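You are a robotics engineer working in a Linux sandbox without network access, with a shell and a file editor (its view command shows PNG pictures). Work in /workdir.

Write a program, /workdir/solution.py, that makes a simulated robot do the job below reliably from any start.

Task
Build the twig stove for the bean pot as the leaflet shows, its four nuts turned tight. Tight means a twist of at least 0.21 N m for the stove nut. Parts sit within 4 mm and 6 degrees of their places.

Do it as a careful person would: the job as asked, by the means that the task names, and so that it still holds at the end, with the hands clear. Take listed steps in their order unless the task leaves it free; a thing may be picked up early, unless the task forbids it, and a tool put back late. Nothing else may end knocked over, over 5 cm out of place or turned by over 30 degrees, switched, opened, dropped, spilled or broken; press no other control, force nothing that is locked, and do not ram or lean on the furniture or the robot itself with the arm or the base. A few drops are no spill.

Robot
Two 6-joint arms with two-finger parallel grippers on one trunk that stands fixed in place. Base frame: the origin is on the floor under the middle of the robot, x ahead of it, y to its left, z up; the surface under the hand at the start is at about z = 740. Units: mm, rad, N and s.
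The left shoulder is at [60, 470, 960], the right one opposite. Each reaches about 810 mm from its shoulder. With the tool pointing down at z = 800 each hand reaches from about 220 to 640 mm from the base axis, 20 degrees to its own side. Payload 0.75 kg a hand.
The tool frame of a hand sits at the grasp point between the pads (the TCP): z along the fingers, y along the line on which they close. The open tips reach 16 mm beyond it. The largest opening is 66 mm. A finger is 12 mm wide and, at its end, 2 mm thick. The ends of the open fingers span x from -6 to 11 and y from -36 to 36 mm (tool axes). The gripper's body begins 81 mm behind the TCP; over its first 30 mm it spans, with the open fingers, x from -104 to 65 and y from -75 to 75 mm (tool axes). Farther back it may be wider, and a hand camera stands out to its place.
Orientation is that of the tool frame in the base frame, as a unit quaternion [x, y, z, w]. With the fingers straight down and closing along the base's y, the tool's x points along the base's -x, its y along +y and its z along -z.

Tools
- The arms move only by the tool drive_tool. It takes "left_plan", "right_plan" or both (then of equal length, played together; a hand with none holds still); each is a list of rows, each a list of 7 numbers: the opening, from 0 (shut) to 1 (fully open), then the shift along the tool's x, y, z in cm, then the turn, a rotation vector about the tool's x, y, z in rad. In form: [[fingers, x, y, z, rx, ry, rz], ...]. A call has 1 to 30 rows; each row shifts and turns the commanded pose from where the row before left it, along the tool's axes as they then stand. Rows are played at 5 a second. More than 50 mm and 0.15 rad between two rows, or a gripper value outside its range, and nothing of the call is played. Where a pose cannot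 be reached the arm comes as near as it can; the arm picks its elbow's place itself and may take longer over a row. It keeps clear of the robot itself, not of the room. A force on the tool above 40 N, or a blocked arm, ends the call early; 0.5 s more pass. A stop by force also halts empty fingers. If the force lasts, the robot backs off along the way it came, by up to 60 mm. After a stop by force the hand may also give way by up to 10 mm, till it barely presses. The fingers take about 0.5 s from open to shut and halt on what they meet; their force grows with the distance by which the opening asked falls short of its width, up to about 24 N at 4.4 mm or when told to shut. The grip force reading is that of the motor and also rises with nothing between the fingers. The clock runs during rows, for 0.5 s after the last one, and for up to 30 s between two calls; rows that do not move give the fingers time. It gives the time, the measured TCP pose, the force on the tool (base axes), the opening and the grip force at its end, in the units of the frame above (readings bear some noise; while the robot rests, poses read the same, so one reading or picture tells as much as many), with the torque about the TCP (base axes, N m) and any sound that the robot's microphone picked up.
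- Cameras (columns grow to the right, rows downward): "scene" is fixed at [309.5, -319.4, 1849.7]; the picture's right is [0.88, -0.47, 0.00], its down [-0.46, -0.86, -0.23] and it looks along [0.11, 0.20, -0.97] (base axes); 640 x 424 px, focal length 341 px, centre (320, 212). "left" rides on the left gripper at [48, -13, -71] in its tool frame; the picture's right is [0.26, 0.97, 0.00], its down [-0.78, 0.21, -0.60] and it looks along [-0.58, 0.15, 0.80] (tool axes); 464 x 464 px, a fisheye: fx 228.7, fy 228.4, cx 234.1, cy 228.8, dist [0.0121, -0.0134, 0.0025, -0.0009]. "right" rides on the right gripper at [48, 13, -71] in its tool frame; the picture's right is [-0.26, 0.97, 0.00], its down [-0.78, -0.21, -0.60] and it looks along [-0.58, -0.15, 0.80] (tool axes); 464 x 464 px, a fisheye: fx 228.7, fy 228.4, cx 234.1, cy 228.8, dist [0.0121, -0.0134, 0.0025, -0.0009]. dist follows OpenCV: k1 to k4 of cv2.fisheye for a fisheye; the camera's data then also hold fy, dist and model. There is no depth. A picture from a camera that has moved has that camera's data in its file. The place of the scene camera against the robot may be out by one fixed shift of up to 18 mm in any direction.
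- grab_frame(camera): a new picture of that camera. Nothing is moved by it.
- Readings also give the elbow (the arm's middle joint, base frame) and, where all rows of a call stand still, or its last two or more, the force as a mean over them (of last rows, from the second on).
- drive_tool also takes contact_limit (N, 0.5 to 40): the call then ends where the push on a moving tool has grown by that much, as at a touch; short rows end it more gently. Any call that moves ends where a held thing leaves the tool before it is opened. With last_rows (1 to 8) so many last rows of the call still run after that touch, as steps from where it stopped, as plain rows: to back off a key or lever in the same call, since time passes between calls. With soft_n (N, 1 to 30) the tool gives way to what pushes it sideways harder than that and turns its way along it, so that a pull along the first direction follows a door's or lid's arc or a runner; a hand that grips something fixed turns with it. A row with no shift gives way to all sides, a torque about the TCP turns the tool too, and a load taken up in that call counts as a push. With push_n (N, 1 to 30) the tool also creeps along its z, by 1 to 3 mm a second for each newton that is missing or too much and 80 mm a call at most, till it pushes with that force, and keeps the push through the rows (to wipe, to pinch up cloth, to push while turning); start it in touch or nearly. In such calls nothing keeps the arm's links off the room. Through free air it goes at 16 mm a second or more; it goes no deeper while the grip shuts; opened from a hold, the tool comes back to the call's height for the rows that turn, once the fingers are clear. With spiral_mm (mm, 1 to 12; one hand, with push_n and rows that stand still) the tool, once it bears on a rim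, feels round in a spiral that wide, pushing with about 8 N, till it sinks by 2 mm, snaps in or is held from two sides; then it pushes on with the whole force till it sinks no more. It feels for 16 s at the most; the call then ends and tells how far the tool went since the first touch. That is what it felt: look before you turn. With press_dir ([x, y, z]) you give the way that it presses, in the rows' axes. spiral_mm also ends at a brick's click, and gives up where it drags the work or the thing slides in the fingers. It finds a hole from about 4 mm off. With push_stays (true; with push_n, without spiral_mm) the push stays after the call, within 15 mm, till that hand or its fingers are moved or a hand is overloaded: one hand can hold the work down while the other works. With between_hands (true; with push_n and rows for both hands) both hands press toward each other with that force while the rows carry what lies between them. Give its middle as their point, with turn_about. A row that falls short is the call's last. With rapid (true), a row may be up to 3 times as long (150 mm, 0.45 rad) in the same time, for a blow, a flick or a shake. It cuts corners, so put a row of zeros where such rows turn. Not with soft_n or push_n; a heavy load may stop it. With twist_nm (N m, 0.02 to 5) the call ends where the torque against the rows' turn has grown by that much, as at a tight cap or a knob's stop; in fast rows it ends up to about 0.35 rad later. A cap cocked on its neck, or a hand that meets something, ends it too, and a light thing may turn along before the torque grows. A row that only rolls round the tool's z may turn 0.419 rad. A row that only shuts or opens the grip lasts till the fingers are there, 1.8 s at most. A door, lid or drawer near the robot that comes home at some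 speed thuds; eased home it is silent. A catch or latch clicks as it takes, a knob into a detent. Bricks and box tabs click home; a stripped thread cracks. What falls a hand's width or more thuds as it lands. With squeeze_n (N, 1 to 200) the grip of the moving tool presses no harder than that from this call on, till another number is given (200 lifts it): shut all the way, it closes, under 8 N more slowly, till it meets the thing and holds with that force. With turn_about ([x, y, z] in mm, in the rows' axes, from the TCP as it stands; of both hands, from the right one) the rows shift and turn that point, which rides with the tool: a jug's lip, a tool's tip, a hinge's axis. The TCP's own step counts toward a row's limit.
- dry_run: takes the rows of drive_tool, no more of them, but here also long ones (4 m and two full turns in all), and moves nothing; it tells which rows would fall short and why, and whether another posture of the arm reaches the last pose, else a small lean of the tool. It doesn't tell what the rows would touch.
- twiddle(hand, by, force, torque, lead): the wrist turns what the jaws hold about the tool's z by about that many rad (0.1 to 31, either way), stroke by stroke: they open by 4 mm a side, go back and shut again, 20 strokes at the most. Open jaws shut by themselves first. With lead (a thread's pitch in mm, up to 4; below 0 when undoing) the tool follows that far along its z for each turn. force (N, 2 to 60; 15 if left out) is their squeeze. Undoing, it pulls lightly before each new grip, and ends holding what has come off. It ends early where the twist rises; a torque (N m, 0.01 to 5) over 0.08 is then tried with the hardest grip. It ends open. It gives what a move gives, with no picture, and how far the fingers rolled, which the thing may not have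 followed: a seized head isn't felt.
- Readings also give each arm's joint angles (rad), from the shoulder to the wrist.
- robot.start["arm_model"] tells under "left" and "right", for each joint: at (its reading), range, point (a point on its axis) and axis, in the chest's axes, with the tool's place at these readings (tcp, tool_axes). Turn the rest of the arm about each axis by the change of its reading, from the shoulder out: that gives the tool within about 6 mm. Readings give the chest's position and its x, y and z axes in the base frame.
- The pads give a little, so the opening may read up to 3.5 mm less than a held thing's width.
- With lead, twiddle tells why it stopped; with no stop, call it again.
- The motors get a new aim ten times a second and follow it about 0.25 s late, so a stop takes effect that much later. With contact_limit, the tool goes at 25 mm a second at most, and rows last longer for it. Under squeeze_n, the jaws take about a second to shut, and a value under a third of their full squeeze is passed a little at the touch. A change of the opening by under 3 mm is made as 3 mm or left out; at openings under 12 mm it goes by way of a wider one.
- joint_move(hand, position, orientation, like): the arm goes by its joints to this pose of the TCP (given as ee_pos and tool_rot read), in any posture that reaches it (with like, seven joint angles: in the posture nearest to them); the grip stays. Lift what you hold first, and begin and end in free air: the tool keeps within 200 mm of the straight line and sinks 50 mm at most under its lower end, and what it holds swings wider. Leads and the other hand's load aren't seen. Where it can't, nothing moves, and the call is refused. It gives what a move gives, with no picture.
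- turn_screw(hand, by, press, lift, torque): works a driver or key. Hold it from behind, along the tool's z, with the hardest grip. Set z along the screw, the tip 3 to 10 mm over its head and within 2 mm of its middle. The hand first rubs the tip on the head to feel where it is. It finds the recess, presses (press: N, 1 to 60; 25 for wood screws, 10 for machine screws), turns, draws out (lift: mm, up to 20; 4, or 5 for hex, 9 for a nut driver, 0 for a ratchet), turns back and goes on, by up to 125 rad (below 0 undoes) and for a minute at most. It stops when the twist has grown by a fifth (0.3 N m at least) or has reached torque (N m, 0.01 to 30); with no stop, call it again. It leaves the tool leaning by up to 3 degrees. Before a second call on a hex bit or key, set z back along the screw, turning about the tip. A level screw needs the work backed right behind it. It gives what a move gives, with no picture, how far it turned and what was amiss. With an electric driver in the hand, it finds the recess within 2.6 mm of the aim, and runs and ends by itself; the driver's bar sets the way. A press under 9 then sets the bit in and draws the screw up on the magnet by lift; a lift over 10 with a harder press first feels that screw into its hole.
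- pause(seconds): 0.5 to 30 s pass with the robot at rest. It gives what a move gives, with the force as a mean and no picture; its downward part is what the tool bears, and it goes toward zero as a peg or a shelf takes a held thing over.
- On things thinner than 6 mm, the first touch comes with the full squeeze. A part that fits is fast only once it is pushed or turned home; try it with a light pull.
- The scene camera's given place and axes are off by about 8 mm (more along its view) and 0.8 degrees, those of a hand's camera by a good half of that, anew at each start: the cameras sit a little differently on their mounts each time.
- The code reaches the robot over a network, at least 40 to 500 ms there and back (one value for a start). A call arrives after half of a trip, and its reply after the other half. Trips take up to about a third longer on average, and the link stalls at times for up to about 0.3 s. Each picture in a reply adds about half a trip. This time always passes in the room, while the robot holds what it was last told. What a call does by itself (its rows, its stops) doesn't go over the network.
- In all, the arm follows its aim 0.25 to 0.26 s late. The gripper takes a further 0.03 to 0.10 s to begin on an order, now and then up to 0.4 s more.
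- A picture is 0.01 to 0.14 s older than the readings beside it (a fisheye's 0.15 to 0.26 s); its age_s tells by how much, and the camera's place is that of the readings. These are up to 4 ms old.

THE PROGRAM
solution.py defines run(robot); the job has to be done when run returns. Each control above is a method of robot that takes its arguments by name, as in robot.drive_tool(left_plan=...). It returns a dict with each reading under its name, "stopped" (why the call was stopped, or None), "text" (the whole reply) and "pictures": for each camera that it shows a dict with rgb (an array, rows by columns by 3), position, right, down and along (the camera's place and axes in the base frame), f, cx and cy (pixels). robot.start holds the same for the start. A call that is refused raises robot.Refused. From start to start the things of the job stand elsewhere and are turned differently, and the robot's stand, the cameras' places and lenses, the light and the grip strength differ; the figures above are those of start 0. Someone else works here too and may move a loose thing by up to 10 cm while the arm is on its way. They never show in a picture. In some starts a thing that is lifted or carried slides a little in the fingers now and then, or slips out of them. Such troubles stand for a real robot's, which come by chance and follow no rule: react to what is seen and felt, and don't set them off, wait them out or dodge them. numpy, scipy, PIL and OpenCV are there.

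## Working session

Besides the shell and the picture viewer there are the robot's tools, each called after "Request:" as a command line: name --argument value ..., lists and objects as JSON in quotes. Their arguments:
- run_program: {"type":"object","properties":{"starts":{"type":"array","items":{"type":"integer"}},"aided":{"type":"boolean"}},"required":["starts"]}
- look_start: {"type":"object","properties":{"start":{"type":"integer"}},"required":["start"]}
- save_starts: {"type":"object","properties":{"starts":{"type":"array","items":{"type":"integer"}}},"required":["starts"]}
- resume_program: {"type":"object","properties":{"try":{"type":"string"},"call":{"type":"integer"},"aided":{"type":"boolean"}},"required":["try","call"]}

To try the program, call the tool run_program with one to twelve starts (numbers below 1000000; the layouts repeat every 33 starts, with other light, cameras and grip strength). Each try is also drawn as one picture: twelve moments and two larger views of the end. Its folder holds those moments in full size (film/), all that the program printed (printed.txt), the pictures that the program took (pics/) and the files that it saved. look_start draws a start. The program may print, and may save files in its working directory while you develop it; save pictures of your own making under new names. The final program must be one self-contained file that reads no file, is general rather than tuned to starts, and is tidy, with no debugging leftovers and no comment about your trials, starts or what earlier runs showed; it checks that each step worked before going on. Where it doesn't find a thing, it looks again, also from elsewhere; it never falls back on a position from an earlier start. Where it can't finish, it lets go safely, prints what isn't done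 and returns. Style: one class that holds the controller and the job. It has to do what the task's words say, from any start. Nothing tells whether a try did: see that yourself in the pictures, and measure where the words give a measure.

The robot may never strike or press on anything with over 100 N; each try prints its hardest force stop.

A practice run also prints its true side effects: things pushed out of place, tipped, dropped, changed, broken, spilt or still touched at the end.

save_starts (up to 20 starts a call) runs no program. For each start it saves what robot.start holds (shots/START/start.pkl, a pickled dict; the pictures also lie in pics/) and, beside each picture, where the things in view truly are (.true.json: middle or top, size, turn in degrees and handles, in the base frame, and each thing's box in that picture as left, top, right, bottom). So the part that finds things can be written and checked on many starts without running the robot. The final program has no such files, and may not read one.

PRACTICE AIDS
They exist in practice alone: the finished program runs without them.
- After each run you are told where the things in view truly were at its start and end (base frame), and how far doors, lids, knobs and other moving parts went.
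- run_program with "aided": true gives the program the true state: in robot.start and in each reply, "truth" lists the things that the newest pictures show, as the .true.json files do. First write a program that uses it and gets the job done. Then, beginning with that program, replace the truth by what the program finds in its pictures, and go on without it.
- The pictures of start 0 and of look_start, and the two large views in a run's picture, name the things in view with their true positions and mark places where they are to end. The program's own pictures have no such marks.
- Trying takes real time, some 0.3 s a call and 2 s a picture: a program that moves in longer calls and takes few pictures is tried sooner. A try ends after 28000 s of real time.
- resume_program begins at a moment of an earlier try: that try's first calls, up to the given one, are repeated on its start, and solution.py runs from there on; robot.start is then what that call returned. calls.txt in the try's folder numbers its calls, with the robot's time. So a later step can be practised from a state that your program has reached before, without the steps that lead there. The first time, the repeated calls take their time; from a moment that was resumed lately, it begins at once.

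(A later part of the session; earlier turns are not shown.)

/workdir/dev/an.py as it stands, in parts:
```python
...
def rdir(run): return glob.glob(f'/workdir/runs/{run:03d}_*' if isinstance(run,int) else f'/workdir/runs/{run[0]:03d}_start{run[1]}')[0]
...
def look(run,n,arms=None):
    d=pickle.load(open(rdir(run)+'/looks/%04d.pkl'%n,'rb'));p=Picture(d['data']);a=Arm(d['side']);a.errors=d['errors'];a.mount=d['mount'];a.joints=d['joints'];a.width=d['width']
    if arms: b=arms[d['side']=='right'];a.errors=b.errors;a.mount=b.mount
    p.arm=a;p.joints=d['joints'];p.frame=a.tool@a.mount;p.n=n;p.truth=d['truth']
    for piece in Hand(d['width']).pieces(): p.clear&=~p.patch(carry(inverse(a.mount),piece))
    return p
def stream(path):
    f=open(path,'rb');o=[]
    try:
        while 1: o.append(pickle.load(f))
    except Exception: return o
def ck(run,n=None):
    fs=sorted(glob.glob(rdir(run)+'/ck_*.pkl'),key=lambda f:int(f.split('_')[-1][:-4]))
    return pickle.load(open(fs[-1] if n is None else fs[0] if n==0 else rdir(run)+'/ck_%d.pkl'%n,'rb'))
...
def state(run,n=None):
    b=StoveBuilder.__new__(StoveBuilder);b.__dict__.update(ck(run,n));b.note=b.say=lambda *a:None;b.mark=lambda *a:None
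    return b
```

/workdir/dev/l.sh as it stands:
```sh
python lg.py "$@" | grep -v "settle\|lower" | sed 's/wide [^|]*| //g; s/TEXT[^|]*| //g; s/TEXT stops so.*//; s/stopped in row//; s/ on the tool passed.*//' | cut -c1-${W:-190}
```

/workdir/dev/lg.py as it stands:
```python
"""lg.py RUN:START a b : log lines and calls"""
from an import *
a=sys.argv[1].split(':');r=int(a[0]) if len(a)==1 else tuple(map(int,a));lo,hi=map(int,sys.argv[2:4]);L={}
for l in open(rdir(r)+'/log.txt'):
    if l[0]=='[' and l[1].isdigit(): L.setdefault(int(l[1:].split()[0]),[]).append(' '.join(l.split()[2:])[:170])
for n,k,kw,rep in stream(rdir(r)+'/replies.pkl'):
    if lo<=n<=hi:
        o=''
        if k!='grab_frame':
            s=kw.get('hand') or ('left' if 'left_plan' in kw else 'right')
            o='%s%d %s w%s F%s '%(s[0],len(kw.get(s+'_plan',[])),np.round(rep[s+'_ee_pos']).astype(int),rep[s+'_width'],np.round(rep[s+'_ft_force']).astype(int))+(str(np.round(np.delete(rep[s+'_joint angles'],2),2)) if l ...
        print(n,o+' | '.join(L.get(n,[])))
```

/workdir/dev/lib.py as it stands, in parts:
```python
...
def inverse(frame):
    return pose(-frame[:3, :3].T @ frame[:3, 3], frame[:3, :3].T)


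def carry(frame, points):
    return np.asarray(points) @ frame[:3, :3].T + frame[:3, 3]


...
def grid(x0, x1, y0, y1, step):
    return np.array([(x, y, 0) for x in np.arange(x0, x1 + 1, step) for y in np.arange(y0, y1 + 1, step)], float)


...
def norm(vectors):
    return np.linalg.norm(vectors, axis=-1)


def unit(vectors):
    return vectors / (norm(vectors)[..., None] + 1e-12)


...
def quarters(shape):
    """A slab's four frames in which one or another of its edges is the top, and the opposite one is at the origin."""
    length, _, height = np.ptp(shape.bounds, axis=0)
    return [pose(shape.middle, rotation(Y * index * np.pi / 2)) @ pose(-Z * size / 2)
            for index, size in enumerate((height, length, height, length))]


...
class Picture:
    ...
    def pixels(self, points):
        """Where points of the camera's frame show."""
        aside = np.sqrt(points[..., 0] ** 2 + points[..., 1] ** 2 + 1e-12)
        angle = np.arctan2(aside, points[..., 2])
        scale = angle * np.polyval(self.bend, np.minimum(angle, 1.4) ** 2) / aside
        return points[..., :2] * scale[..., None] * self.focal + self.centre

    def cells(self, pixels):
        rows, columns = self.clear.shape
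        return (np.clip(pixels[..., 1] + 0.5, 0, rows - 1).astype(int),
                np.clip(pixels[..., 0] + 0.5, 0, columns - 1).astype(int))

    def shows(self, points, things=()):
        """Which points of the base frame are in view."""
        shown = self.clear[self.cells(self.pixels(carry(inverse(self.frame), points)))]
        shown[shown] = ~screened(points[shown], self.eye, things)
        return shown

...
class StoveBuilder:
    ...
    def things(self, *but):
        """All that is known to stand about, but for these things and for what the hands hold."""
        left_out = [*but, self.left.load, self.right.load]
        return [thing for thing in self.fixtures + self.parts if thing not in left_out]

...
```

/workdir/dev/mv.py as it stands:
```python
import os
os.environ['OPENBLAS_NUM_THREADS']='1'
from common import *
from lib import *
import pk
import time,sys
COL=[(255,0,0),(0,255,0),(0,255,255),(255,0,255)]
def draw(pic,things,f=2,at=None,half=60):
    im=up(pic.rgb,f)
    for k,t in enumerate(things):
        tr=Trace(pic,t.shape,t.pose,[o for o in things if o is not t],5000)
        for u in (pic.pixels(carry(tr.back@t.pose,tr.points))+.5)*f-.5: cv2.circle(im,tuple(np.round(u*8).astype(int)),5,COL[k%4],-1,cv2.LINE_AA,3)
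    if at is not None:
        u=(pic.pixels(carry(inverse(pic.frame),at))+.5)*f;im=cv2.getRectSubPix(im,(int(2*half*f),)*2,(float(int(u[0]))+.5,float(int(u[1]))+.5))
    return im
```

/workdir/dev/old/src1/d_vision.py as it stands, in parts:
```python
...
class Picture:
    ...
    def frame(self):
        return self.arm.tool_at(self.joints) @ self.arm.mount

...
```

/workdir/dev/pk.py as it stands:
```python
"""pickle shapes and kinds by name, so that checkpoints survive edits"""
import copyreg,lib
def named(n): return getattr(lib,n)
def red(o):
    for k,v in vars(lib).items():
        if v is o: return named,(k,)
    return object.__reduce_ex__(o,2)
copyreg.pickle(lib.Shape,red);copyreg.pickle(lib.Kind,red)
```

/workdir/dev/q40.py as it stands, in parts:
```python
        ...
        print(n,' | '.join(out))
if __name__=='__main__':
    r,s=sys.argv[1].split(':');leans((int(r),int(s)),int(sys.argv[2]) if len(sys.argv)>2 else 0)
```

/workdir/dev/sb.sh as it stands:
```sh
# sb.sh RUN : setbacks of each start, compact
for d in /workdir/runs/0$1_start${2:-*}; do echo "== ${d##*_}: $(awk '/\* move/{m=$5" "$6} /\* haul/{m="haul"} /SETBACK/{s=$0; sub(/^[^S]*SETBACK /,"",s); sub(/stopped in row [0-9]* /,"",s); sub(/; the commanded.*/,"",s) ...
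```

```bash
cd /workdir/dev; cat src/d_wsearch.py; sed -n 1,95p src/d_vision.py; grep -rn -i "dropped" ../runs/061_start36/*.txt | grep -v "log.txt" | head -5
```

```text
def nearest_views(pictures, point, things, count=4):
    showing = [picture for picture in pictures if picture.shows(point[None], things)[0]]
    return sorted(showing, key=lambda picture: norm(picture.eye - point))[:count]


def resting(pictures, kind, match, others):
    """The match of a part; or that of the part set flat, if that is about as good."""
    guess = kind.flat(match.pose)
    spread = doubt(2, (1, 1, 4), inverse(guess) @ pose(carry(guess, kind.shape.middle)))
    flat = Fit(pictures, kind.shape, guess, spread, others).best(2)
    return Match(flat.pose, max(flat.share, match.share), flat.length) if flat.share > match.share - 0.04 else match


class Search:
    """Looks for loose parts on and around the board, in pictures from several sides."""

    AREA, STEP = (-260, 260, -540, 540), 4
    DECKS = {BOARD: 0, BASE: 20, TOP: 3}

    def __init__(self, pictures, board, known):
        self.pictures, self.board, self.known = pictures, board, list(known)
        self.spots = carry(board.pose, grid(*self.AREA, self.STEP))
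        self.layout = (self.AREA[1] - self.AREA[0]) // self.STEP + 1, -1
        self.views = np.zeros(len(self.spots))
        self.wanted, self.leads = [], []

    def ground(self, points):
        """The height of what a thing would lie on at each of these points."""
        heights = np.full(len(points), TABLE)
        for thing in self.known:
            if thing.shape in self.DECKS:
                local, (low, high) = carry(inverse(thing.pose), points)[:, :2], thing.shape.bounds[:, :2]
                over = ((local > low) & (local < high)).all(1)
                heights = np.maximum(heights, over * (thing.pose[2, 3] + self.DECKS[thing.shape]))
        return heights

    def peaks(self, values, places, size, count, least):
        values = cv2.GaussianBlur(values.reshape(self.layout), (0, 0), size / self.STEP).ravel()
        found = []
        while len(found) < count and values.max() > least:
            found.append(places[values.argmax()])
            values[norm(places - found[-1]) < 18 + 2 * size] = 0
        return found

    def hints(self, size, count):
        """The likeliest places of unknown things of this size."""
        self.spots[:, 2] = self.ground(self.spots)
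        points = np.vstack([self.spots + height * Z for height in (10, 20, 30)])
        votes, views = np.zeros(len(points)), np.zeros(len(points))
        for picture in self.pictures:
            weights = np.clip((450 - norm(points - picture.eye)) / 130, 0, 1)
            shown = (weights > 0) & (points[:, 0] > 195)
            shown[shown] = picture.shows(points[shown], self.known)
            cells = picture.cells(picture.pixels(carry(inverse(picture.frame), points[shown])))
            votes[shown] += weights[shown] * picture.enclosure(self.outlined(self.known))[cells]
            views[shown] += weights[shown]
        self.views = views.reshape(3, -1).mean(0)
        votes = (votes / (views + 0.4)).reshape(3, -1) ** 2
        return self.peaks(votes.max(0), self.spots + np.outer(10 + 10 * votes.argmax(0), Z), size, count, 0.02)

    def blind_spots(self, margin, count):
        """The places that the pictures show least, of those within the margin around the board."""
        around = BOARD.distance(carry(inverse(self.board.pose), self.spots)) < margin
        unseen = np.clip(2 - self.views, 0, 2) ** 2 * around * (self.spots[:, 0] > 195)
        return self.peaks(unseen, self.spots + 15 * Z, 35, count, 0.1)

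    def identify(self, kind, place):
        """The best match of such a part about this place, in any of its stances."""
        pictures = nearest_views(self.pictures, place, self.known)
        if not pictures:
            return Match(pose(place))
        reach = 0.55 * kind.shape.radius
        offsets = grid(-reach, reach, -reach, reach, 3 if kind.small else 4)
        ground = self.ground(place + 1.5 * offsets)
        heights = np.unique(np.linspace(ground.min(), ground.max() + 12 * (kind is BRICKS), 3))
        places = np.vstack([offsets + (*place[:2], height) for height in heights])
        guesses = scan(pictures[:3], kind.shape, kind.stances, places, self.near(place), 50 if kind.small else 150)
        spread = doubt(2, 7, pose(kind.shape.middle))
        match = max((Fit(pictures, kind.shape, guess, spread, self.near(place)).best(2)
                     for score, guess in guesses[:3] if score >= 0.85 * guesses[0][0]), key=merit)
        return resting(pictures, kind, match, self.near(place)) if match.share > 0.4 else match

    def by_paint(self, kind):
        """The best match of a sheet, begun from the poses that cover most of the paint that is unaccounted for."""
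        maps = {picture: picture.painted(kind, self.known) for picture in self.pictures}

        def paint(picture, points):
            return maps[picture][picture.cells(picture.pixels(carry(inverse(picture.frame), points)))]

        points = np.array([self.spots * [1, 1, 0] + (BOARD_TOP + height) * Z for height in (0, 20, 40, 60)])
        votes = sum(paint(picture, points) * (norm(points - picture.eye) < 450) for picture in self.pictures)
        face, matches = grid(-62, 62, 4, 95, 13) @ np.array([X, Z, Y]), [Match(pose())]
        for place in self.peaks(np.maximum(votes, 0).max(0), points[1], 22, 2, 0.1):
            pictures = sorted(self.pictures, key=lambda picture: norm(picture.eye - place))[:4]
            places = np.vstack([grid(-60, 60, -60, 60, 10) + (*place[:2], self.ground(place[None])[0] + height)
                                for height in (0, 15)])
            guesses = []
            for stance in kind.stances:
                scores = sum(paint(picture, places[:, None] + carry(stance, face)).sum(1)
                             * np.abs(unit(places + 30 * Z - picture.eye) @ stance[:3, 1]) for picture in pictures)
                guesses.append((scores.max(), pose(places[scores.argmax()]) @ stance))
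            matches += [Fit(pictures, kind.shape, guess, doubt(5, 5, pose(kind.shape.middle)), self.known).best()
                        for _, guess in sorted(guesses, key=lambda pair: -pair[0])[:12]]
            self.dbg = maps, matches, place #DEV
        return max(matches, key=support)

    def near(self, place):
        return [thing for thing in self.known if gap_at(place, [thing]) < 90]

    def outlined(self, things):
        return [thing for thing in things if thing.kind or thing.shape in self.DECKS]

    def borrowed(self, kind, match):
        """How much of the matched outline runs along edges of known things."""
        middle = carry(match.pose, kind.shape.middle)
        near = self.outlined(self.near(middle))
        return np.concatenate([[0]] + [picture.explained(near, 5)[Trace(picture, kind.shape, match.pose, near, 200).cells]
                                       for picture in nearest_views(self.pictures, middle, near)]).mean()

    def plausible(self, kind, match):
        """Whether enough of the matched part shows, in two pictures from near by, and it lies where nothing else does."""
        middle, rim = carry(match.pose, kind.shape.middle), carry(match.pose, kind.shape.balls[:, :3])
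        views = [picture for picture in self.pictures
                 if norm(picture.eye - middle) < 400 and picture.shows(rim, self.near(middle)).mean() > 0.2]
        solids = [thing for thing in self.known if thing.shape is not STAND]
        return (match.length > 100 and len(views) > 1 and middle[2] > self.ground(middle[None])[0]
                and not any(other.kind and norm(other.middle - middle) < 20 for other in self.known)
                and gap_at(middle, self.known) > 2 and clearance(match.pose[None], kind.shape.balls, solids)[0] > -6
                and not (kind.small and match.share - 0.4 * self.borrowed(kind, match) < 0.39))

    def accept(self, kind, match, least):
        """Takes a plausible match for a wanted part if its share is good enough."""
        fits = kind in self.wanted and match.share > least and self.plausible(kind, match)
        self.log.append((kind.name, match.share, match.length, carry(match.pose, kind.shape.middle), fits)) #DEV
        if fits:
            sunk = TABLE - carry(match.pose, kind.shape.balls[:, :3])[:, 2].min()
            self.known.append(Thing(kind.shape, raised(match.pose, max(0, sunk)), kind))
            self.wanted.remove(kind)
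        return fits

    def find(self, kinds, least):
        """As many parts of this list of kinds as the pictures show; `least` is the share that will do at a pinch."""
        self.wanted, before = list(kinds), len(self.known)
        self.log = [] #DEV
        large = [kind for kind in STEPS[::-1] if kind in kinds and not kind.small]
        racked, weak = [Thing(kind.shape, self.board.pose @ rack, kind) for kind in large for rack in kind.racks], []
        if kinds in ([WALLS], [FRONTS]) and self.pictures:
            weak.append((kinds[0], self.by_paint(kinds[0])))
            self.accept(*weak[-1], 0.48)
        for guess in racked:
            others = [thing for thing in self.known[:before] + racked if norm(thing.middle - guess.middle) > 15]
            pictures = nearest_views(self.pictures, carry(guess.pose, (guess.shape.bounds[1] + 2) * Z), others)
            weak.append((guess.kind, Fit(pictures, guess.shape, guess.pose, doubt((3, 3, 1), 2), others).best()))
            self.accept(*weak[-1], 0.55 if guess.kind in (PANS, GRATES) else 0.42)
        for group in [[kind] for kind in large] + [[kind for kind in STEPS if kind.small]]:
            if set(group) & set(self.wanted):
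                for place in self.hints(*((4, 10 + len(self.wanted)) if group[0].small else (22, 7))):
                    matches = [(kind, self.identify(kind, place)) for kind in group if kind in self.wanted]
                    if matches:
                        weak.append(max(matches, key=lambda pair: pair[1].merit))
                        self.accept(*weak[-1], 0.66)
                for kind, match in sorted(weak, key=lambda pair: -pair[1].merit):
                    if kind in group and not self.accept(kind, match, least if kind.small else min(least, 0.48)) and kind in self.wanted:
                        self.leads.append(carry(match.pose, kind.shape.middle))
        self.leads = [lead for lead in self.leads if gap_at(lead, self.known) > 3]
        return self.known[before:]


# ---------------------------------------------------------------------------------- pictures

class Picture:
    """A camera's picture and its edges; `frame` is the pose of the camera."""

    DIRECTIONS = 8
    CONTRAST = 0.025
    PINHOLE = (1 / 3, 2 / 15, 17 / 315, 62 / 2835)

    def __init__(self, data):
        rgb = np.asarray(data["rgb"], np.float32)
        self.rgb = np.asarray(data["rgb"], np.uint8) #DEV
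        axes = np.array([data["right"], data["down"], data["along"]]).T
        self.frame = pose(data["position"], Rotation.from_matrix(axes).as_matrix())
        self.focal = np.array([data["f"], data.get("fy", data["f"])], np.float32)
        self.centre = np.array([data["cx"], data["cy"]], np.float32)
        self.bend = np.float32([*data.get("dist", self.PINHOLE)[::-1], 1])
        rows, columns = np.indices(rgb.shape[:2])
        self.clear = np.hypot(columns - self.centre[0], rows - self.centre[1]) < 1.065 * self.focal[0]
        self.clear[[0, 1, -2, -1]] = self.clear[:, [0, 1, -2, -1]] = False
        self.shade = cv2.GaussianBlur(np.log(rgb + 60), (0, 0), 0.6)
        self.arm = self.joints = None

    @property
    def eye(self):
        return self.frame[:3, 3]

    def patch(self, corners):
        """A map of what a convex piece with these corners, in the camera's frame, hides."""
        depth = unit(corners.mean(0))
        flat = corners / (corners @ depth)[:, None]
        rim = flat[cv2.convexHull(np.float32(np.cross(flat, depth)[:, :2]), returnPoints=False)[:, 0]]
        rim = np.linspace(rim, np.roll(rim, -1, 0), 6, endpoint=False, axis=1).reshape(-1, 3)
        border = [np.round(self.pixels(rim)).astype(np.int32)]
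        hidden = cv2.fillPoly(np.zeros(self.clear.shape, np.uint8), border, 1)
        return cv2.polylines(hidden, border, True, 1, 5) > 0

    def pixels(self, points):
        """Where points of the camera's frame show."""
        aside = np.sqrt(points[..., 0] ** 2 + points[..., 1] ** 2 + 1e-12)
        angle = np.arctan2(aside, points[..., 2])
        scale = angle * np.polyval(self.bend, np.minimum(angle, 1.4) ** 2) / aside
        return points[..., :2] * scale[..., None] * self.focal + self.centre

    def cells(self, pixels):
        rows, columns = self.clear.shape
        return (np.clip(pixels[..., 1] + 0.5, 0, rows - 1).astype(int),
                np.clip(pixels[..., 0] + 0.5, 0, columns - 1).astype(int))

    def shows(self, points, things=()):
        """Which points of the base frame are in view."""
        shown = self.clear[self.cells(self.pixels(carry(inverse(self.frame), points)))]
        shown[shown] = ~screened(points[shown], self.eye, things)
        return shown

    def _worth(self, strength):
        return strength ** 2 / (strength ** 2 + self.CONTRAST ** 2)

    @cached_property
    def edge_nearness(self):
        """For each direction, a map that is high on edges that face that way and fades off them."""
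        across = cv2.Sobel(self.shade, -1, 1, 0, scale=1 / 8)
        down = cv2.Sobel(self.shade, -1, 0, 1, scale=1 / 8)
        mean = np.full((1, 3), 1 / 3)
        xx, yy, xy = (cv2.transform(a * b, mean) for a, b in ((across, across), (down, down), (across, down)))
        strength, facing = np.sqrt(xx + yy), np.arctan2(2 * xy, xx - yy) / 2
        rows, columns = np.indices(strength.shape, np.float32)
        dx, dy = np.cos(facing), np.sin(facing)
        beside = np.maximum(cv2.remap(strength, columns + dx, rows + dy, cv2.INTER_LINEAR),
                            cv2.remap(strength, columns - dx, rows - dy, cv2.INTER_LINEAR))
        crest = (strength >= beside) & self.clear
        worth, facing = self._worth(strength[crest]), facing[crest]
        kernels = [cv2.getStructuringElement(kind, (3, 3)) for kind in (cv2.MORPH_CROSS, cv2.MORPH_RECT)]
        maps = np.zeros((self.DIRECTIONS, *strength.shape), np.float32)
        for index, layer in enumerate(maps):
            layer[crest] = worth * np.cos(facing - index * np.pi / self.DIRECTIONS) ** 8
            for kernel in kernels * 3:
                np.maximum(layer, 0.72 * cv2.dilate(layer, kernel), out=layer)
        maps[:, ~self.clear] = 0.2
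        return maps

    def explained(self, things, width):
        """For each direction, a map of the strips along those edges of the things that face that way."""
        maps = np.zeros((self.DIRECTIONS, *self.clear.shape), np.uint8)
        for thing in things:
            maps[Trace(self, thing.shape, thing.pose, [other for other in things if other is not thing], 3000).cells] = 1
        maps |= np.roll(maps, 1, 0) | np.roll(maps, -1, 0)
        return np.array([cv2.dilate(layer, np.ones((width, width))) for layer in maps], bool)

    def enclosure(self, known):
        """A map that is high inside small closed outlines, other than those of the known things."""
        narrow, long = [], []
        for index, layer in enumerate(np.maximum(self.edge_nearness - 0.3, 0) / 0.7 * ~self.explained(known, 7)):
            way, sides = rotation(Z * index * np.pi / self.DIRECTIONS)[:2, 0], []
            for reach in (15, -15, 26, -26):
```

```bash
cd /workdir/dev; cat dv.py | cut -c1-220; cat v.py; sed -n 95,125p src/d_vision.py
```

```text
"""development wrapper: logging, checkpoints"""
import os
os.environ['OPENBLAS_NUM_THREADS']='1'
import pickle,time,sys,traceback
import numpy as np
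np.set_printoptions(precision=2,suppress=True,linewidth=200)
from lib import *
import pk
class Tap:
    def __init__(s,robot): s._r=robot;s.start=robot.start;s.Refused=robot.Refused;s.n=0;s.last=robot.start;s.truth=robot.start.get('truth');s.f=open('replies.pkl','wb');s.data=None
    def __getattr__(s,k):
        def call(**kw):
            s.n+=1;r=getattr(s._r,k)(**kw)
            if 'left_ee_pos' in r: s.last=r
            if r.get('truth'): s.truth=r['truth']
            if k=='grab_frame': s.data=list(r['pictures'].values())[0]
            pickle.dump((s.n,k,kw,{a:b for a,b in r.items() if a!='pictures'}),s.f);s.f.flush()
            return r
        return call
def extra(r):
    return ' / '.join(l for l in r['text'].split('\n') if not l.startswith(('time:','chest','left_','right_')) and 'joints allow' not in l)
class Dev(StoveBuilder):
    def __init__(s,robot):
        s._log=open('log.txt','w');s._np=0;os.makedirs('looks',exist_ok=True);s._mv=open('moves.pkl','wb');s._mk=open('marks.pkl','wb')
        super().__init__(Tap(robot))
    def note(s,*a):
        print('[%d %.0f]'%(s.robot.n,s.robot.last['time']),*[round(float(x),2) if isinstance(x,(float,np.floating)) else x for x in a],file=s._log,flush=True)
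        if a[0]=='SETBACK':
            s._sb=getattr(s,'_sb',0)+1
            if s._sb>s.MOST: raise SystemExit('too many setbacks')
    MOST=7
    def say(s,*a): s.note('*',*a)
    def keep(s,p):
        p.n=s.robot.n
        pickle.dump(dict(data=s.robot.data,side=p.arm.side,joints=p.joints,width=p.arm.width,errors=p.arm.errors,mount=p.arm.mount,truth=s.robot.truth),open('looks/%04d.pkl'%s.robot.n,'wb'))
    def mark(s,p,shape,m):
        pickle.dump((p.n,shape,inverse(p.frame)@m.pose,m.share),s._mk);s._mk.flush()
    def read(s,r):
        super().read(r)
        pickle.dump((s.robot.n,[(a.command,a.joints,a.lead,a.width,a.force) for a in s.arms]),s._mv);s._mv.flush()
        if s.robot.n and extra(r): s.note('TEXT',extra(r))
        return r
    def checkpoint(s,name):
        pickle.dump({k:v for k,v in s.__dict__.items() if k[0]!='_' and k!='robot'},open('ck_%d.pkl'%s.robot.n,'wb'));s.note('CHECKPOINT',name)
    def restore(s,path):
        s.__dict__.update(pickle.load(open('/workdir/runs/'+path,'rb')));s.robot.n=int(path.split('_')[-1][:-4]);s.read(s.robot.start)
        for a in s.arms:
            if not hasattr(a,'target'): a.target=a.joints;a.trim=np.zeros(3);a.lead=np.zeros(6)

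    def go_on(s,upto=None):
        todo=[k for k in STEPS[:upto] for _ in range(len(k.seats)-sum(p.fitted for p in s.parts if p.kind is k))]
        print([k.name for k in s.assemble(todo)]);s.persist(s.finish,4)
"""v.py RUN[:START] n n ... : looks with their fits drawn (n<0: none drawn)"""
from an import *
a=sys.argv[1].split(':');r=int(a[0]) if len(a)==1 else tuple(map(int,a))
ms=stream(rdir(r)+'/marks.pkl');ns=[int(x) for x in sys.argv[2:]];f=2 if len(ns)<=2 else 1.4 if len(ns)<=3 else 1;ims=[]
for n in ns:
    p=look(r,abs(n));p.rgb=np.uint8(255*(p.rgb/255.)**.75);im=up(p.rgb,f)
    for k,(m,sh,T,share) in enumerate([x for x in ms if x[0]==n]):
        tr=Trace(p,sh,p.frame@T,[],900)
        for u in (p.pixels(carry(T,tr.points))+.5)*f-.5: cv2.circle(im,tuple(np.round(u*8).astype(int)),5,COL[k%4],-1,cv2.LINE_AA,3)
    ims.append(lab(im,abs(n)))
save('a.png',tile(ims,min(len(ns),4 if len(ns)>6 or len(ns)==4 else 3)))
            for reach in (15, -15, 26, -26):
                ends = np.round(26 + np.outer([2 * np.sign(reach), reach], way)).astype(int).tolist()
                sides.append(cv2.dilate(layer, cv2.line(np.zeros((53, 53), np.uint8), *ends, 1)).clip(0))
            narrow.append(np.sqrt(sides[0] * sides[1]))
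            long.append((sides[2] + sides[3]) / 2)
        return np.sqrt(cv2.GaussianBlur(np.max(narrow * np.roll(long, self.DIRECTIONS // 2, 0), 0), (0, 0), 1.5))

    def painted(self, kind, known):
        """A map: 1 on this kind's paint, but for that of the known parts; -1 off it, where nothing known may hide it."""
        like, tall = np.zeros((2, *self.clear.shape), bool)
        for thing in known:
            corners = carry(inverse(self.frame) @ thing.pose, list(itertools.product(*thing.shape.bounds.T)))
            if (thing.kind or thing.shape is BASE) and (corners @ corners.mean(0)).min() > 0:
                tall |= self.patch(corners)
                like |= self.patch(corners) & (thing.kind is kind)
        tints = np.array(PAINTS[kind])
        return np.where((self.shade @ tints.T).min(2) > 1, 1.0 - like, tall - 1.0) * self.clear

    def edges_across(self, pixels, normals, reach):
        """Offsets and worth of the edges that cross each normal within so many pixels."""
        offsets = np.arange(-reach - 1, reach + 1.1, 0.5)
        line = pixels[:, None] + offsets[:, None] * normals[:, None]
        aside = (normals[:, ::-1] * [1.2, -1.2])[:, None]
        left, middle, right = (cv2.remap(self.shade, (line + side * aside).astype(np.float32), None, cv2.INTER_CUBIC)
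                               for side in (-1, 0, 1))
        profile = (left + middle + right) / 3
        strength = norm(profile[:, 2:] - profile[:, :-2]) / 3 ** 0.5
        skew = norm(right - left)[:, 2:-2] / 3 ** 0.5 / 2.4
        before, peak, after = strength[:, :-2], strength[:, 1:-1], strength[:, 2:]
        crest = (peak > before) & (peak >= after) & (skew < 0.7 * peak) & self.clear[self.cells(line[:, 2:-2])]
        worth = self._worth(peak) * crest * (peak / (strength.max(1, keepdims=True) + 1e-9)) ** 0.3
```

```bash
cd /workdir/dev; cat > q41.py <<'E'
from an import *
import sys
def vented(p,frame,things):
    row=np.outer(7.25*np.arange(-7,8),X)+89*Z
    shown=p.shows(carry(frame,row[1::2]),things)
    sight=p.eye-carry(frame,row[7])
    if shown.sum()<3 or abs(unit(sight)@frame[:3,1])<norm(sight)/900: return np.nan
    points=carry(inverse(p.frame)@frame,(grid(-3,3,-4,4,1)@np.array([X,Z,Y]))[:,None]+row)
    sh=p.shade[p.cells(p.pixels(points))]
    l,m,r=sh[:,:-1:2],sh[:,1::2],sh[:,2::2]
    return np.median((norm(m-(l+r)/2)-norm(l-r))[:,shown],1).max()
if __name__=='__main__':
  for a in sys.argv[1:]:
    run=tuple(map(int,a.split(':')))
    ms={}
    for n,sh,T,share in stream(rdir(run)+'/marks.pkl'):
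        if abs(sh.bounds[1,0]-67)<.1 and share>.55: ms[n]=T,share
    cks=sorted(int(f.split('_')[-1][:-4]) for f in glob.glob(rdir(run)+'/ck_*.pkl'));last=None;o=[]
    for n,(T,share) in ms.items():
        c=max(k for k in cks if k<=n)
        if c!=last: b=state(run,c);last=c
        p=look(run,n);f=p.frame@T;mid=carry(f,WALL.middle)
        th=[t for t in b.things() if norm(t.middle-mid)>18 and t.shape.radius<480]
        e=vented(p,f,th),vented(p,f@quarters(WALL)[2],th)
        if not np.isnan(e).all(): o.append('%d:%.2f/%.2f'%(n,*e))
    print(run,' '.join(o).replace('nan','-').replace('0.','.'))
E
timeout 500 python q41.py 58:107 58:108 58:114 58:139 58:112 61:36 61:45 61:52
```

```text
(58, 107) 204:.02/- 207:.01/- 211:.05/- 222:.05/- 228:.05/- 240:.13/- 243:.15/- 248:.14/- 261:.11/- 268:.20/- 304:.23/- 307:.04/- 312:-.02/- 315:.07/- 320:.04/- 330:.08/- 336:.09/-
(58, 108) 425:.13/- 428:.11/- 431:.07/- 441:.12/- 445:.17/- 450:.02/- 455:.04/- 458:.03/- 463:.04/- 473:.02/- 478:.02/- 488:.16/- 490:.06/- 494:.05/- 505:.04/- 510:.15/- 525:-.07/- 528:.01/- 575:.24/- 577:.04/- 580:.11/- 589:.13/- 594:.14/-
(58, 114) 185:-.01/- 188:.06/- 192:.01/- 203:.03/- 208:.04/- 221:.07/- 224:.10/- 229:.08/- 234:.08/- 239:.08/- 246:.09/- 251:.09/- 261:.05/- 272:.05/- 277:.05/- 283:.08/- 285:.04/- 295:.02/- 300:.05/- 312:.05/- 317:.10/- 328:.10/- 330:.11/- 335:.13/- 340:.09/- 345:.14/- 354:.09/- 359:.13/- 368:.11/- 379:.01/- 383:.01/- 391:.06/- 396:.02/- 404:.05/- 409:.02/- 420:.06/- 425:.04/- 435:.20/- 437:.20/- 442:.16/- 449:.12/- 454:.10/- 463:.13/- 468:.06/- 474:.11/- 479:.10/- 488:.07/- 493:.10/- 505:.06/- 516:.08/- 520:.14/- 527:.11/- 530:.11/- 537:.17/- 539:.10/- 550:.08/- 555:.10/- 560:.06/- 567:.08/- 569:.12/- 574:.12/- 580:.14/- 585:.13/- 590:.15/- 595:.15/- 609:.16/- 614:.10/-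 622:.08/- 633:.08/- 636:.06/- 646:.09/- 653:.07/- 663:.11/- 665:.13/- 670:.12/- 679:.08/- 681:.15/- 687:.16/- 692:.15/- 697:.14/- 702:.12/- 707:.11/- 712:.12/- 719:.10/- 730:.06/- 734:.05/- 741:.06/- 752:.04/- 756:.04/- 764:.10/- 767:.07/- 776:.14/- 780:.06/- 791:.05/- 796:.01/- 802:.04/- 830:.01/-
(58, 139) 289:-.03/- 292:.03/- 296:.00/- 305:.03/- 310:.01/- 323:.11/- 325:.30/- 330:.19/- 341:.22/- 345:.26/- 356:.06/- 359:.05/- 362:.02/- 372:.07/- 377:.14/- 420:.05/- 426:.11/- 429:-.03/- 432:-.03/- 442:.02/- 447:.07/-
(58, 112) 344:-.02/- 348:-.00/- 449:.12/- 453:.08/- 464:.10/- 480:.14/- 503:.06/- 508:.09/- 524:.07/- 536:.07/- 543:.07/- 554:.11/- 557:.16/- 560:.16/- 570:.09/- 575:.14/-
(61, 36) 218:-.03/- 237:.02/- 309:-/.05 312:-/.10 319:-/.08 323:-/.16 326:-/.10 334:-/.09 338:-/.14 356:-.01/.27 361:.00/.49 375:.03/.34 382:-.00/.42 385:.00/- 394:.08/- 415:-/.20 419:-/.13 422:-/.15 430:-/.12 434:-/.11 441:-/.15 445:-/.14 452:-/.14 456:-/.20 463:-/.14 468:-/.16 486:.02/1.10 492:.00/.92 505:.00/1.14 514:-.01/- 567:.03/.98 573:-.00/1.25 586:-.02/1.15 607:.02/1.02 613:.00/1.21 623:-.02/1.05 640:-/.18 643:-/.19 650:-/.10 656:-/.15 659:-.01/.05 662:-.01/- 674:-.01/1.20 679:.01/.98 691:-.02/1.10 697:-.03/- 709:.08/- 734:-/.04 736:-/.10 743:-/.07 747:-/.11 754:-/.06 758:-/.11 761:-/.07 778:-.01/.56 782:.00/.52 791:-.01/.69 795:-.01/.52 808:-.01/.56 814:.01/- 817:.10/- 821:.23/- 830:.10/- 844:1.00/-.03 886:.80/.00 892:.79/.00 904:.59/.01 910:.18/.00
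(61, 45) 161:-.13/- 212:-.12/- 226:.62/- 246:.98/-.03 273:.70/-.02 345:1.29/.00 351:1.16/.00 364:1.30/.00 371:1.06/- 407:-.10/- 427:-/.05 431:-/.00 435:-/.01 443:-/.01 447:-/.12 466:.01/.60 472:.00/.62 595:-.03/- 629:-.04/- 636:.19/-.04 640:.32/-.04 652:.38/- 657:.15/- 665:.45/-.03 686:.46/-.03
(61, 52) 243:.03/- 263:.15/- 277:-/.07 283:-/.01 287:-/.09 293:-/.11 296:-/.08 303:-/.23 306:-/.11 313:-/.22 318:-/.15 325:-/.11 329:-/.20 336:-/.05 339:-/.08 346:-/.12
```

```bash
cd /workdir/runs; grep -h "SETBACK" 05[0-9]_*/log.txt | sed -e 's/^\[[0-9 ]*\] SETBACK //' -e 's/row [0-9]*/row N/' -e 's/[0-9][0-9] N.*//' | sort | uniq -c | sort -rn | head -50; grep -l "can't be put down" 0[45]*/log.txt; cd ../dev; W=170 sh l.sh 61:41 196 236 | cut -c1-260 | head -50
```

```text
     33 the stove wall does not go into its place
     29 the stove wall can't be put down as it is held
     27 stopped in row N (right hand): the force on the tool passed its limit at 
     21 stopped in row N (right hand): the arm was blocked; the commanded pose is now the measured one
     20 stopped in row N (right hand): the held thing left the tool; the commanded pose is now the measured one
     17 the nut does not get tight
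     13 stopped in row N (left hand): the held thing left the tool; the commanded pose is now the measured one
     13 stopped in row N (left hand): the force on the tool passed its limit at 
     13 no hand can take the stove wall to its place
     11 stopped in row N (left hand): the arm was blocked; the commanded pose is now the measured one
      9 the stove nut can't be put down as it is held
      8 no hand can take the fire grate to its place
      8 no hand can take the ash pan to its place
      7 the stove wall has slid in the fingers
      6 the twig bar is not where it was
      6 the stove was not found again
      6 the stove wall is not where it was
      6 the pot rest has slid in the fingers
      6 a pose was out of reach
      4 the twig bar has moved
      4 the twig bar does not go into its place
      4 the stove nut is not where it was
      4 the hand has met something
      4 the fingers did not get the nut on its stud
      3 the stove wall does not sit in the hand as it did
      3 the fingers did not get the stove wall
      3 no hand can take the stove nut to its place
      2 the stove nut has moved
      2 the pot rest is not where it was put
      2 the pot rest is not where it was
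      2 the nut binds before it is down
      2 the fire grate is not where it was put
      2 the fire grate is not where it was
      2 the fire grate has moved
      2 the fire brick is not where it was put
      2 the fingers did not get the twig bar
      2 the base is still too far off
      2 no stove wall was found
      2 no stove top was found
      2 no hand can take the twig bar to its place
      2 a straight move would leave the arm's reach
      1 the stove wall gets no nearer to its place
      1 the stove nut is not where it was put
      1 the stove is not where it was
      1 the pot rest has moved
      1 the ash pan has moved
      1 stopped in row N (left hand): the arm was blocked (hand on something outside); the commanded pose is now the measured one
      1 no pot rest was found
044_start36/log.txt
046_start37/log.txt
049_start34/log.txt
049_start37/log.txt
049_start42/log.txt
050_start35/log.txt
050_start37/log.txt
051_start37/log.txt
051_start39/log.txt
051_start43/log.txt
051_start55/log.txt
051_start61/log.txt
052_start57/log.txt
052_start61/log.txt
058_start112/log.txt
058_start134/log.txt
196 drift 0.7 2912.51 0.48 [-0.3 -1.2 -0.3 -0.2 -0. 0.2] | * seated fire brick 0.83 3.96 [ 1.1 1.1 -1.4 0.4 -0.7 0.2] | CHECKPOINT fitted fire brick | * move fire brick 1
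197 r0 [500  -8 903] w28.5 F[ 4  3 -3] 
198 r30 [ 279 -114  815] w48.7 F[-1  0  2] 
199 r1 [ 278 -114  814] w48.7 F[-1 -1  2] 
200 again fire brick 0.55 535.24 9.2 [-22.4 -1.3 -19. 3.1 1.2 -2.3] | SETBACK the fire brick has moved
201 r3 [ 277 -115  813] w48.7 F[2 1 3] 
202 r9 [ 279 -115  850] w48.7 F[ 0  1 -6] 
203 r0 [ 279 -114  852] w48.7 F[-1  1 -4] 
204 r0 [ 280 -114  852] w48.7 F[-1  0 -6] 
205 r13 [400 -86 988] w65.7 F[ 0  0 -5] 
206 drift 0.72 1792.42 4.59 [-2.4 1.6 -0.4 -0.3 -0.1 0.2]
207 r13 [ 358 -459  963] w65.7 F[ 6  2 -1] 
208 l0 [350 458 964] w66.0 F[ 0  1 -1] 
209 l26 [364  58 976] w66.0 F[-4  6  0] 
210 drift 0.7 1105.83 6.44 [ 2.1 3.2 -1.7 0.6 -0.3 0.2] | * base 0.62 5760.57 [-0.2 -0.6 -0.1 0.3 0.2 0.1]
211 l0 [365  56 976] w66.0 F[-2  5  0] 
212 l8 [234  -9 925] w66.0 F[-4  9 -1] 
213 drift 0.72 1394.37 5.75 [ 3.5 0.9 1. 0.3 -0.7 0.1]
214 l27 [352 457 963] w66.0 F[ 7  0 -1] 
215 r0 [ 355 -460  964] w65.7 F[4 0 1] 
216 r14 [ 302 -102  911] w65.7 F[-5 -6  1] 
217 drift 0.73 1004.31 0.78 [-0.1 1.4 0.3 0. -0.2 0.2] | * found fire brick 0.35 888.08 [ 2.5 2.4 -12.1 0.3 -1.7 0.7] | in seat 0.0 0.0 0.0 | * search 0 [] [] | * move fi
218 r3 [ 301 -102  910] w65.7 F[2 1 1] 
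219 r9 [ 302 -102  948] w65.7 F[ 1  1 -5] 
220 r0 [ 302 -102  949] w65.7 F[ 1  2 -5] 
221 r0 [ 303 -101  949] w65.7 F[ 1  2 -5] 
222 r15 [399 -66 999] w65.7 F[-4 -6 -1] 
223 drift 0.7 1037.49 0.78 [ 0.6 -1. -0.5 -0.2 -0.1 0. ]
224 r21 [ 356 -458  963] w65.7 F[8 1 1] 
225 l0 [350 457 964] w66.0 F[4 0 2] 
226 l15 [410  77 972] w66.0 F[-6  5 -1] 
227 drift 0.71 1286.97 3.93 [-0.9 1.6 -0.6 0.3 -0.3 0. ] | * base 0.64 6023.58 [ 0.4 -0.5 -0.1 -0.2 -0.2 -0.1]
228 l0 [410  77 972] w66.0 F[-6  4 -1] 
229 l13 [432  76 930] w66.0 F[-6  4  0] 
230 drift 0.78 1458.41 0.88 [ 0.3 0.3 0.2 -0.1 -0.2 -0. ]
231 l13 [352 456 962] w66.0 F[7 0 0] 
232 r0 [ 355 -459  964] w65.7 F[3 1 0] 
233 r14 [416 -73 932] w65.7 F[-7 -6  0] 
234 drift 0.71 1198.95 3.3 [-1.5 -0.1 -0.4 -0.1 0.5 0.2] | * found fire brick 0.7 749.94 [ 10.6 8.9 81.9 -1.7 -178.1 4.9] | in seat 0.0 0.0 0.0 | * move fire brick inf le
235 r3 [415 -74 928] w65.7 F[6 4 1] 
236 r9 [416 -73 971] w65.7 F[ 3  2 -4] 
```

```bash
cd /workdir/dev; python v.py 61:41 200 213 217 230 234 227 && echo ok; W=170 sh l.sh 61:41 106 196 | grep -E "SETBACK|found|move|again|search" | cut -c1-260
```

```text
ok
106 r1 [ 458 -190  974] w25.7 F[ 1  2 -4] CHECKPOINT dropped | SETBACK TEST DROP
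116 drift 0.51 1952.9 6.68 [ 2.6 3.8 -1.6 -0.3 0. -0.1] | * found fire brick 0.37 793.04 [ 2.9 -5.6 -9.7 0.4 0.1 0.6] | in seat 0.0 0.0 0.0 | * search 0 [] [] | * move fi
119 again fire brick 0.34 555.64 3.97 [ 0. 1.6 -0.8 -1.4 1.1 0.2] | SETBACK the fire brick is not where it was
136 drift 0.64 2082.67 1.47 [-0.4 0.1 0.1 -0. 0. 0.1] | * found fire brick 0.73 1069.79 [ -5.2 -54. 7.3 -0.3 -69.6 -165.4] | in seat 0.0 0.0 0.0 | * move fire brick 7.34 
139 again fire brick 0.73 571.34 12.33 [-1.5 2.3 -0.7 3.5 0. 0. ]
149 drift 0.7 1841.55 3.54 [ 0.8 -0.9 -0.4 -0.1 -0.1 0.1] | * found fire brick 0.67 942.79 [ 1.4 -0.4 0.9 1.9 0.1 -0.8] | in seat 0.0 0.0 0.0 | * move fire brick 10.39 ri
152 again fire brick 0.7 852.94 3.51 [-0.1 0.4 -1.1 1.7 -0.4 -0.1]
157 r7 [ 468 -145  831] w56.4 F[-2 -2  6] SETBACK  7 (right hand): the force
166 drift 0.68 1719.97 1.58 [-1.6 1.5 -0.3 0.1 -0.2 0.1] | * found fire brick 0.76 1020.12 [-0.2 -1.1 0.5 -0.6 0.2 0.9] | in seat 0.0 0.0 0.0 | * move fire brick 12.89 ri
171 again fire brick 0.7 765.41 1.84 [-1.4 1.3 -2. 1.2 0.2 0.3]
196 drift 0.7 2912.51 0.48 [-0.3 -1.2 -0.3 -0.2 -0. 0.2] | * seated fire brick 0.83 3.96 [ 1.1 1.1 -1.4 0.4 -0.7 0.2] | CHECKPOINT fitted fire brick | * move fire brick 1
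```

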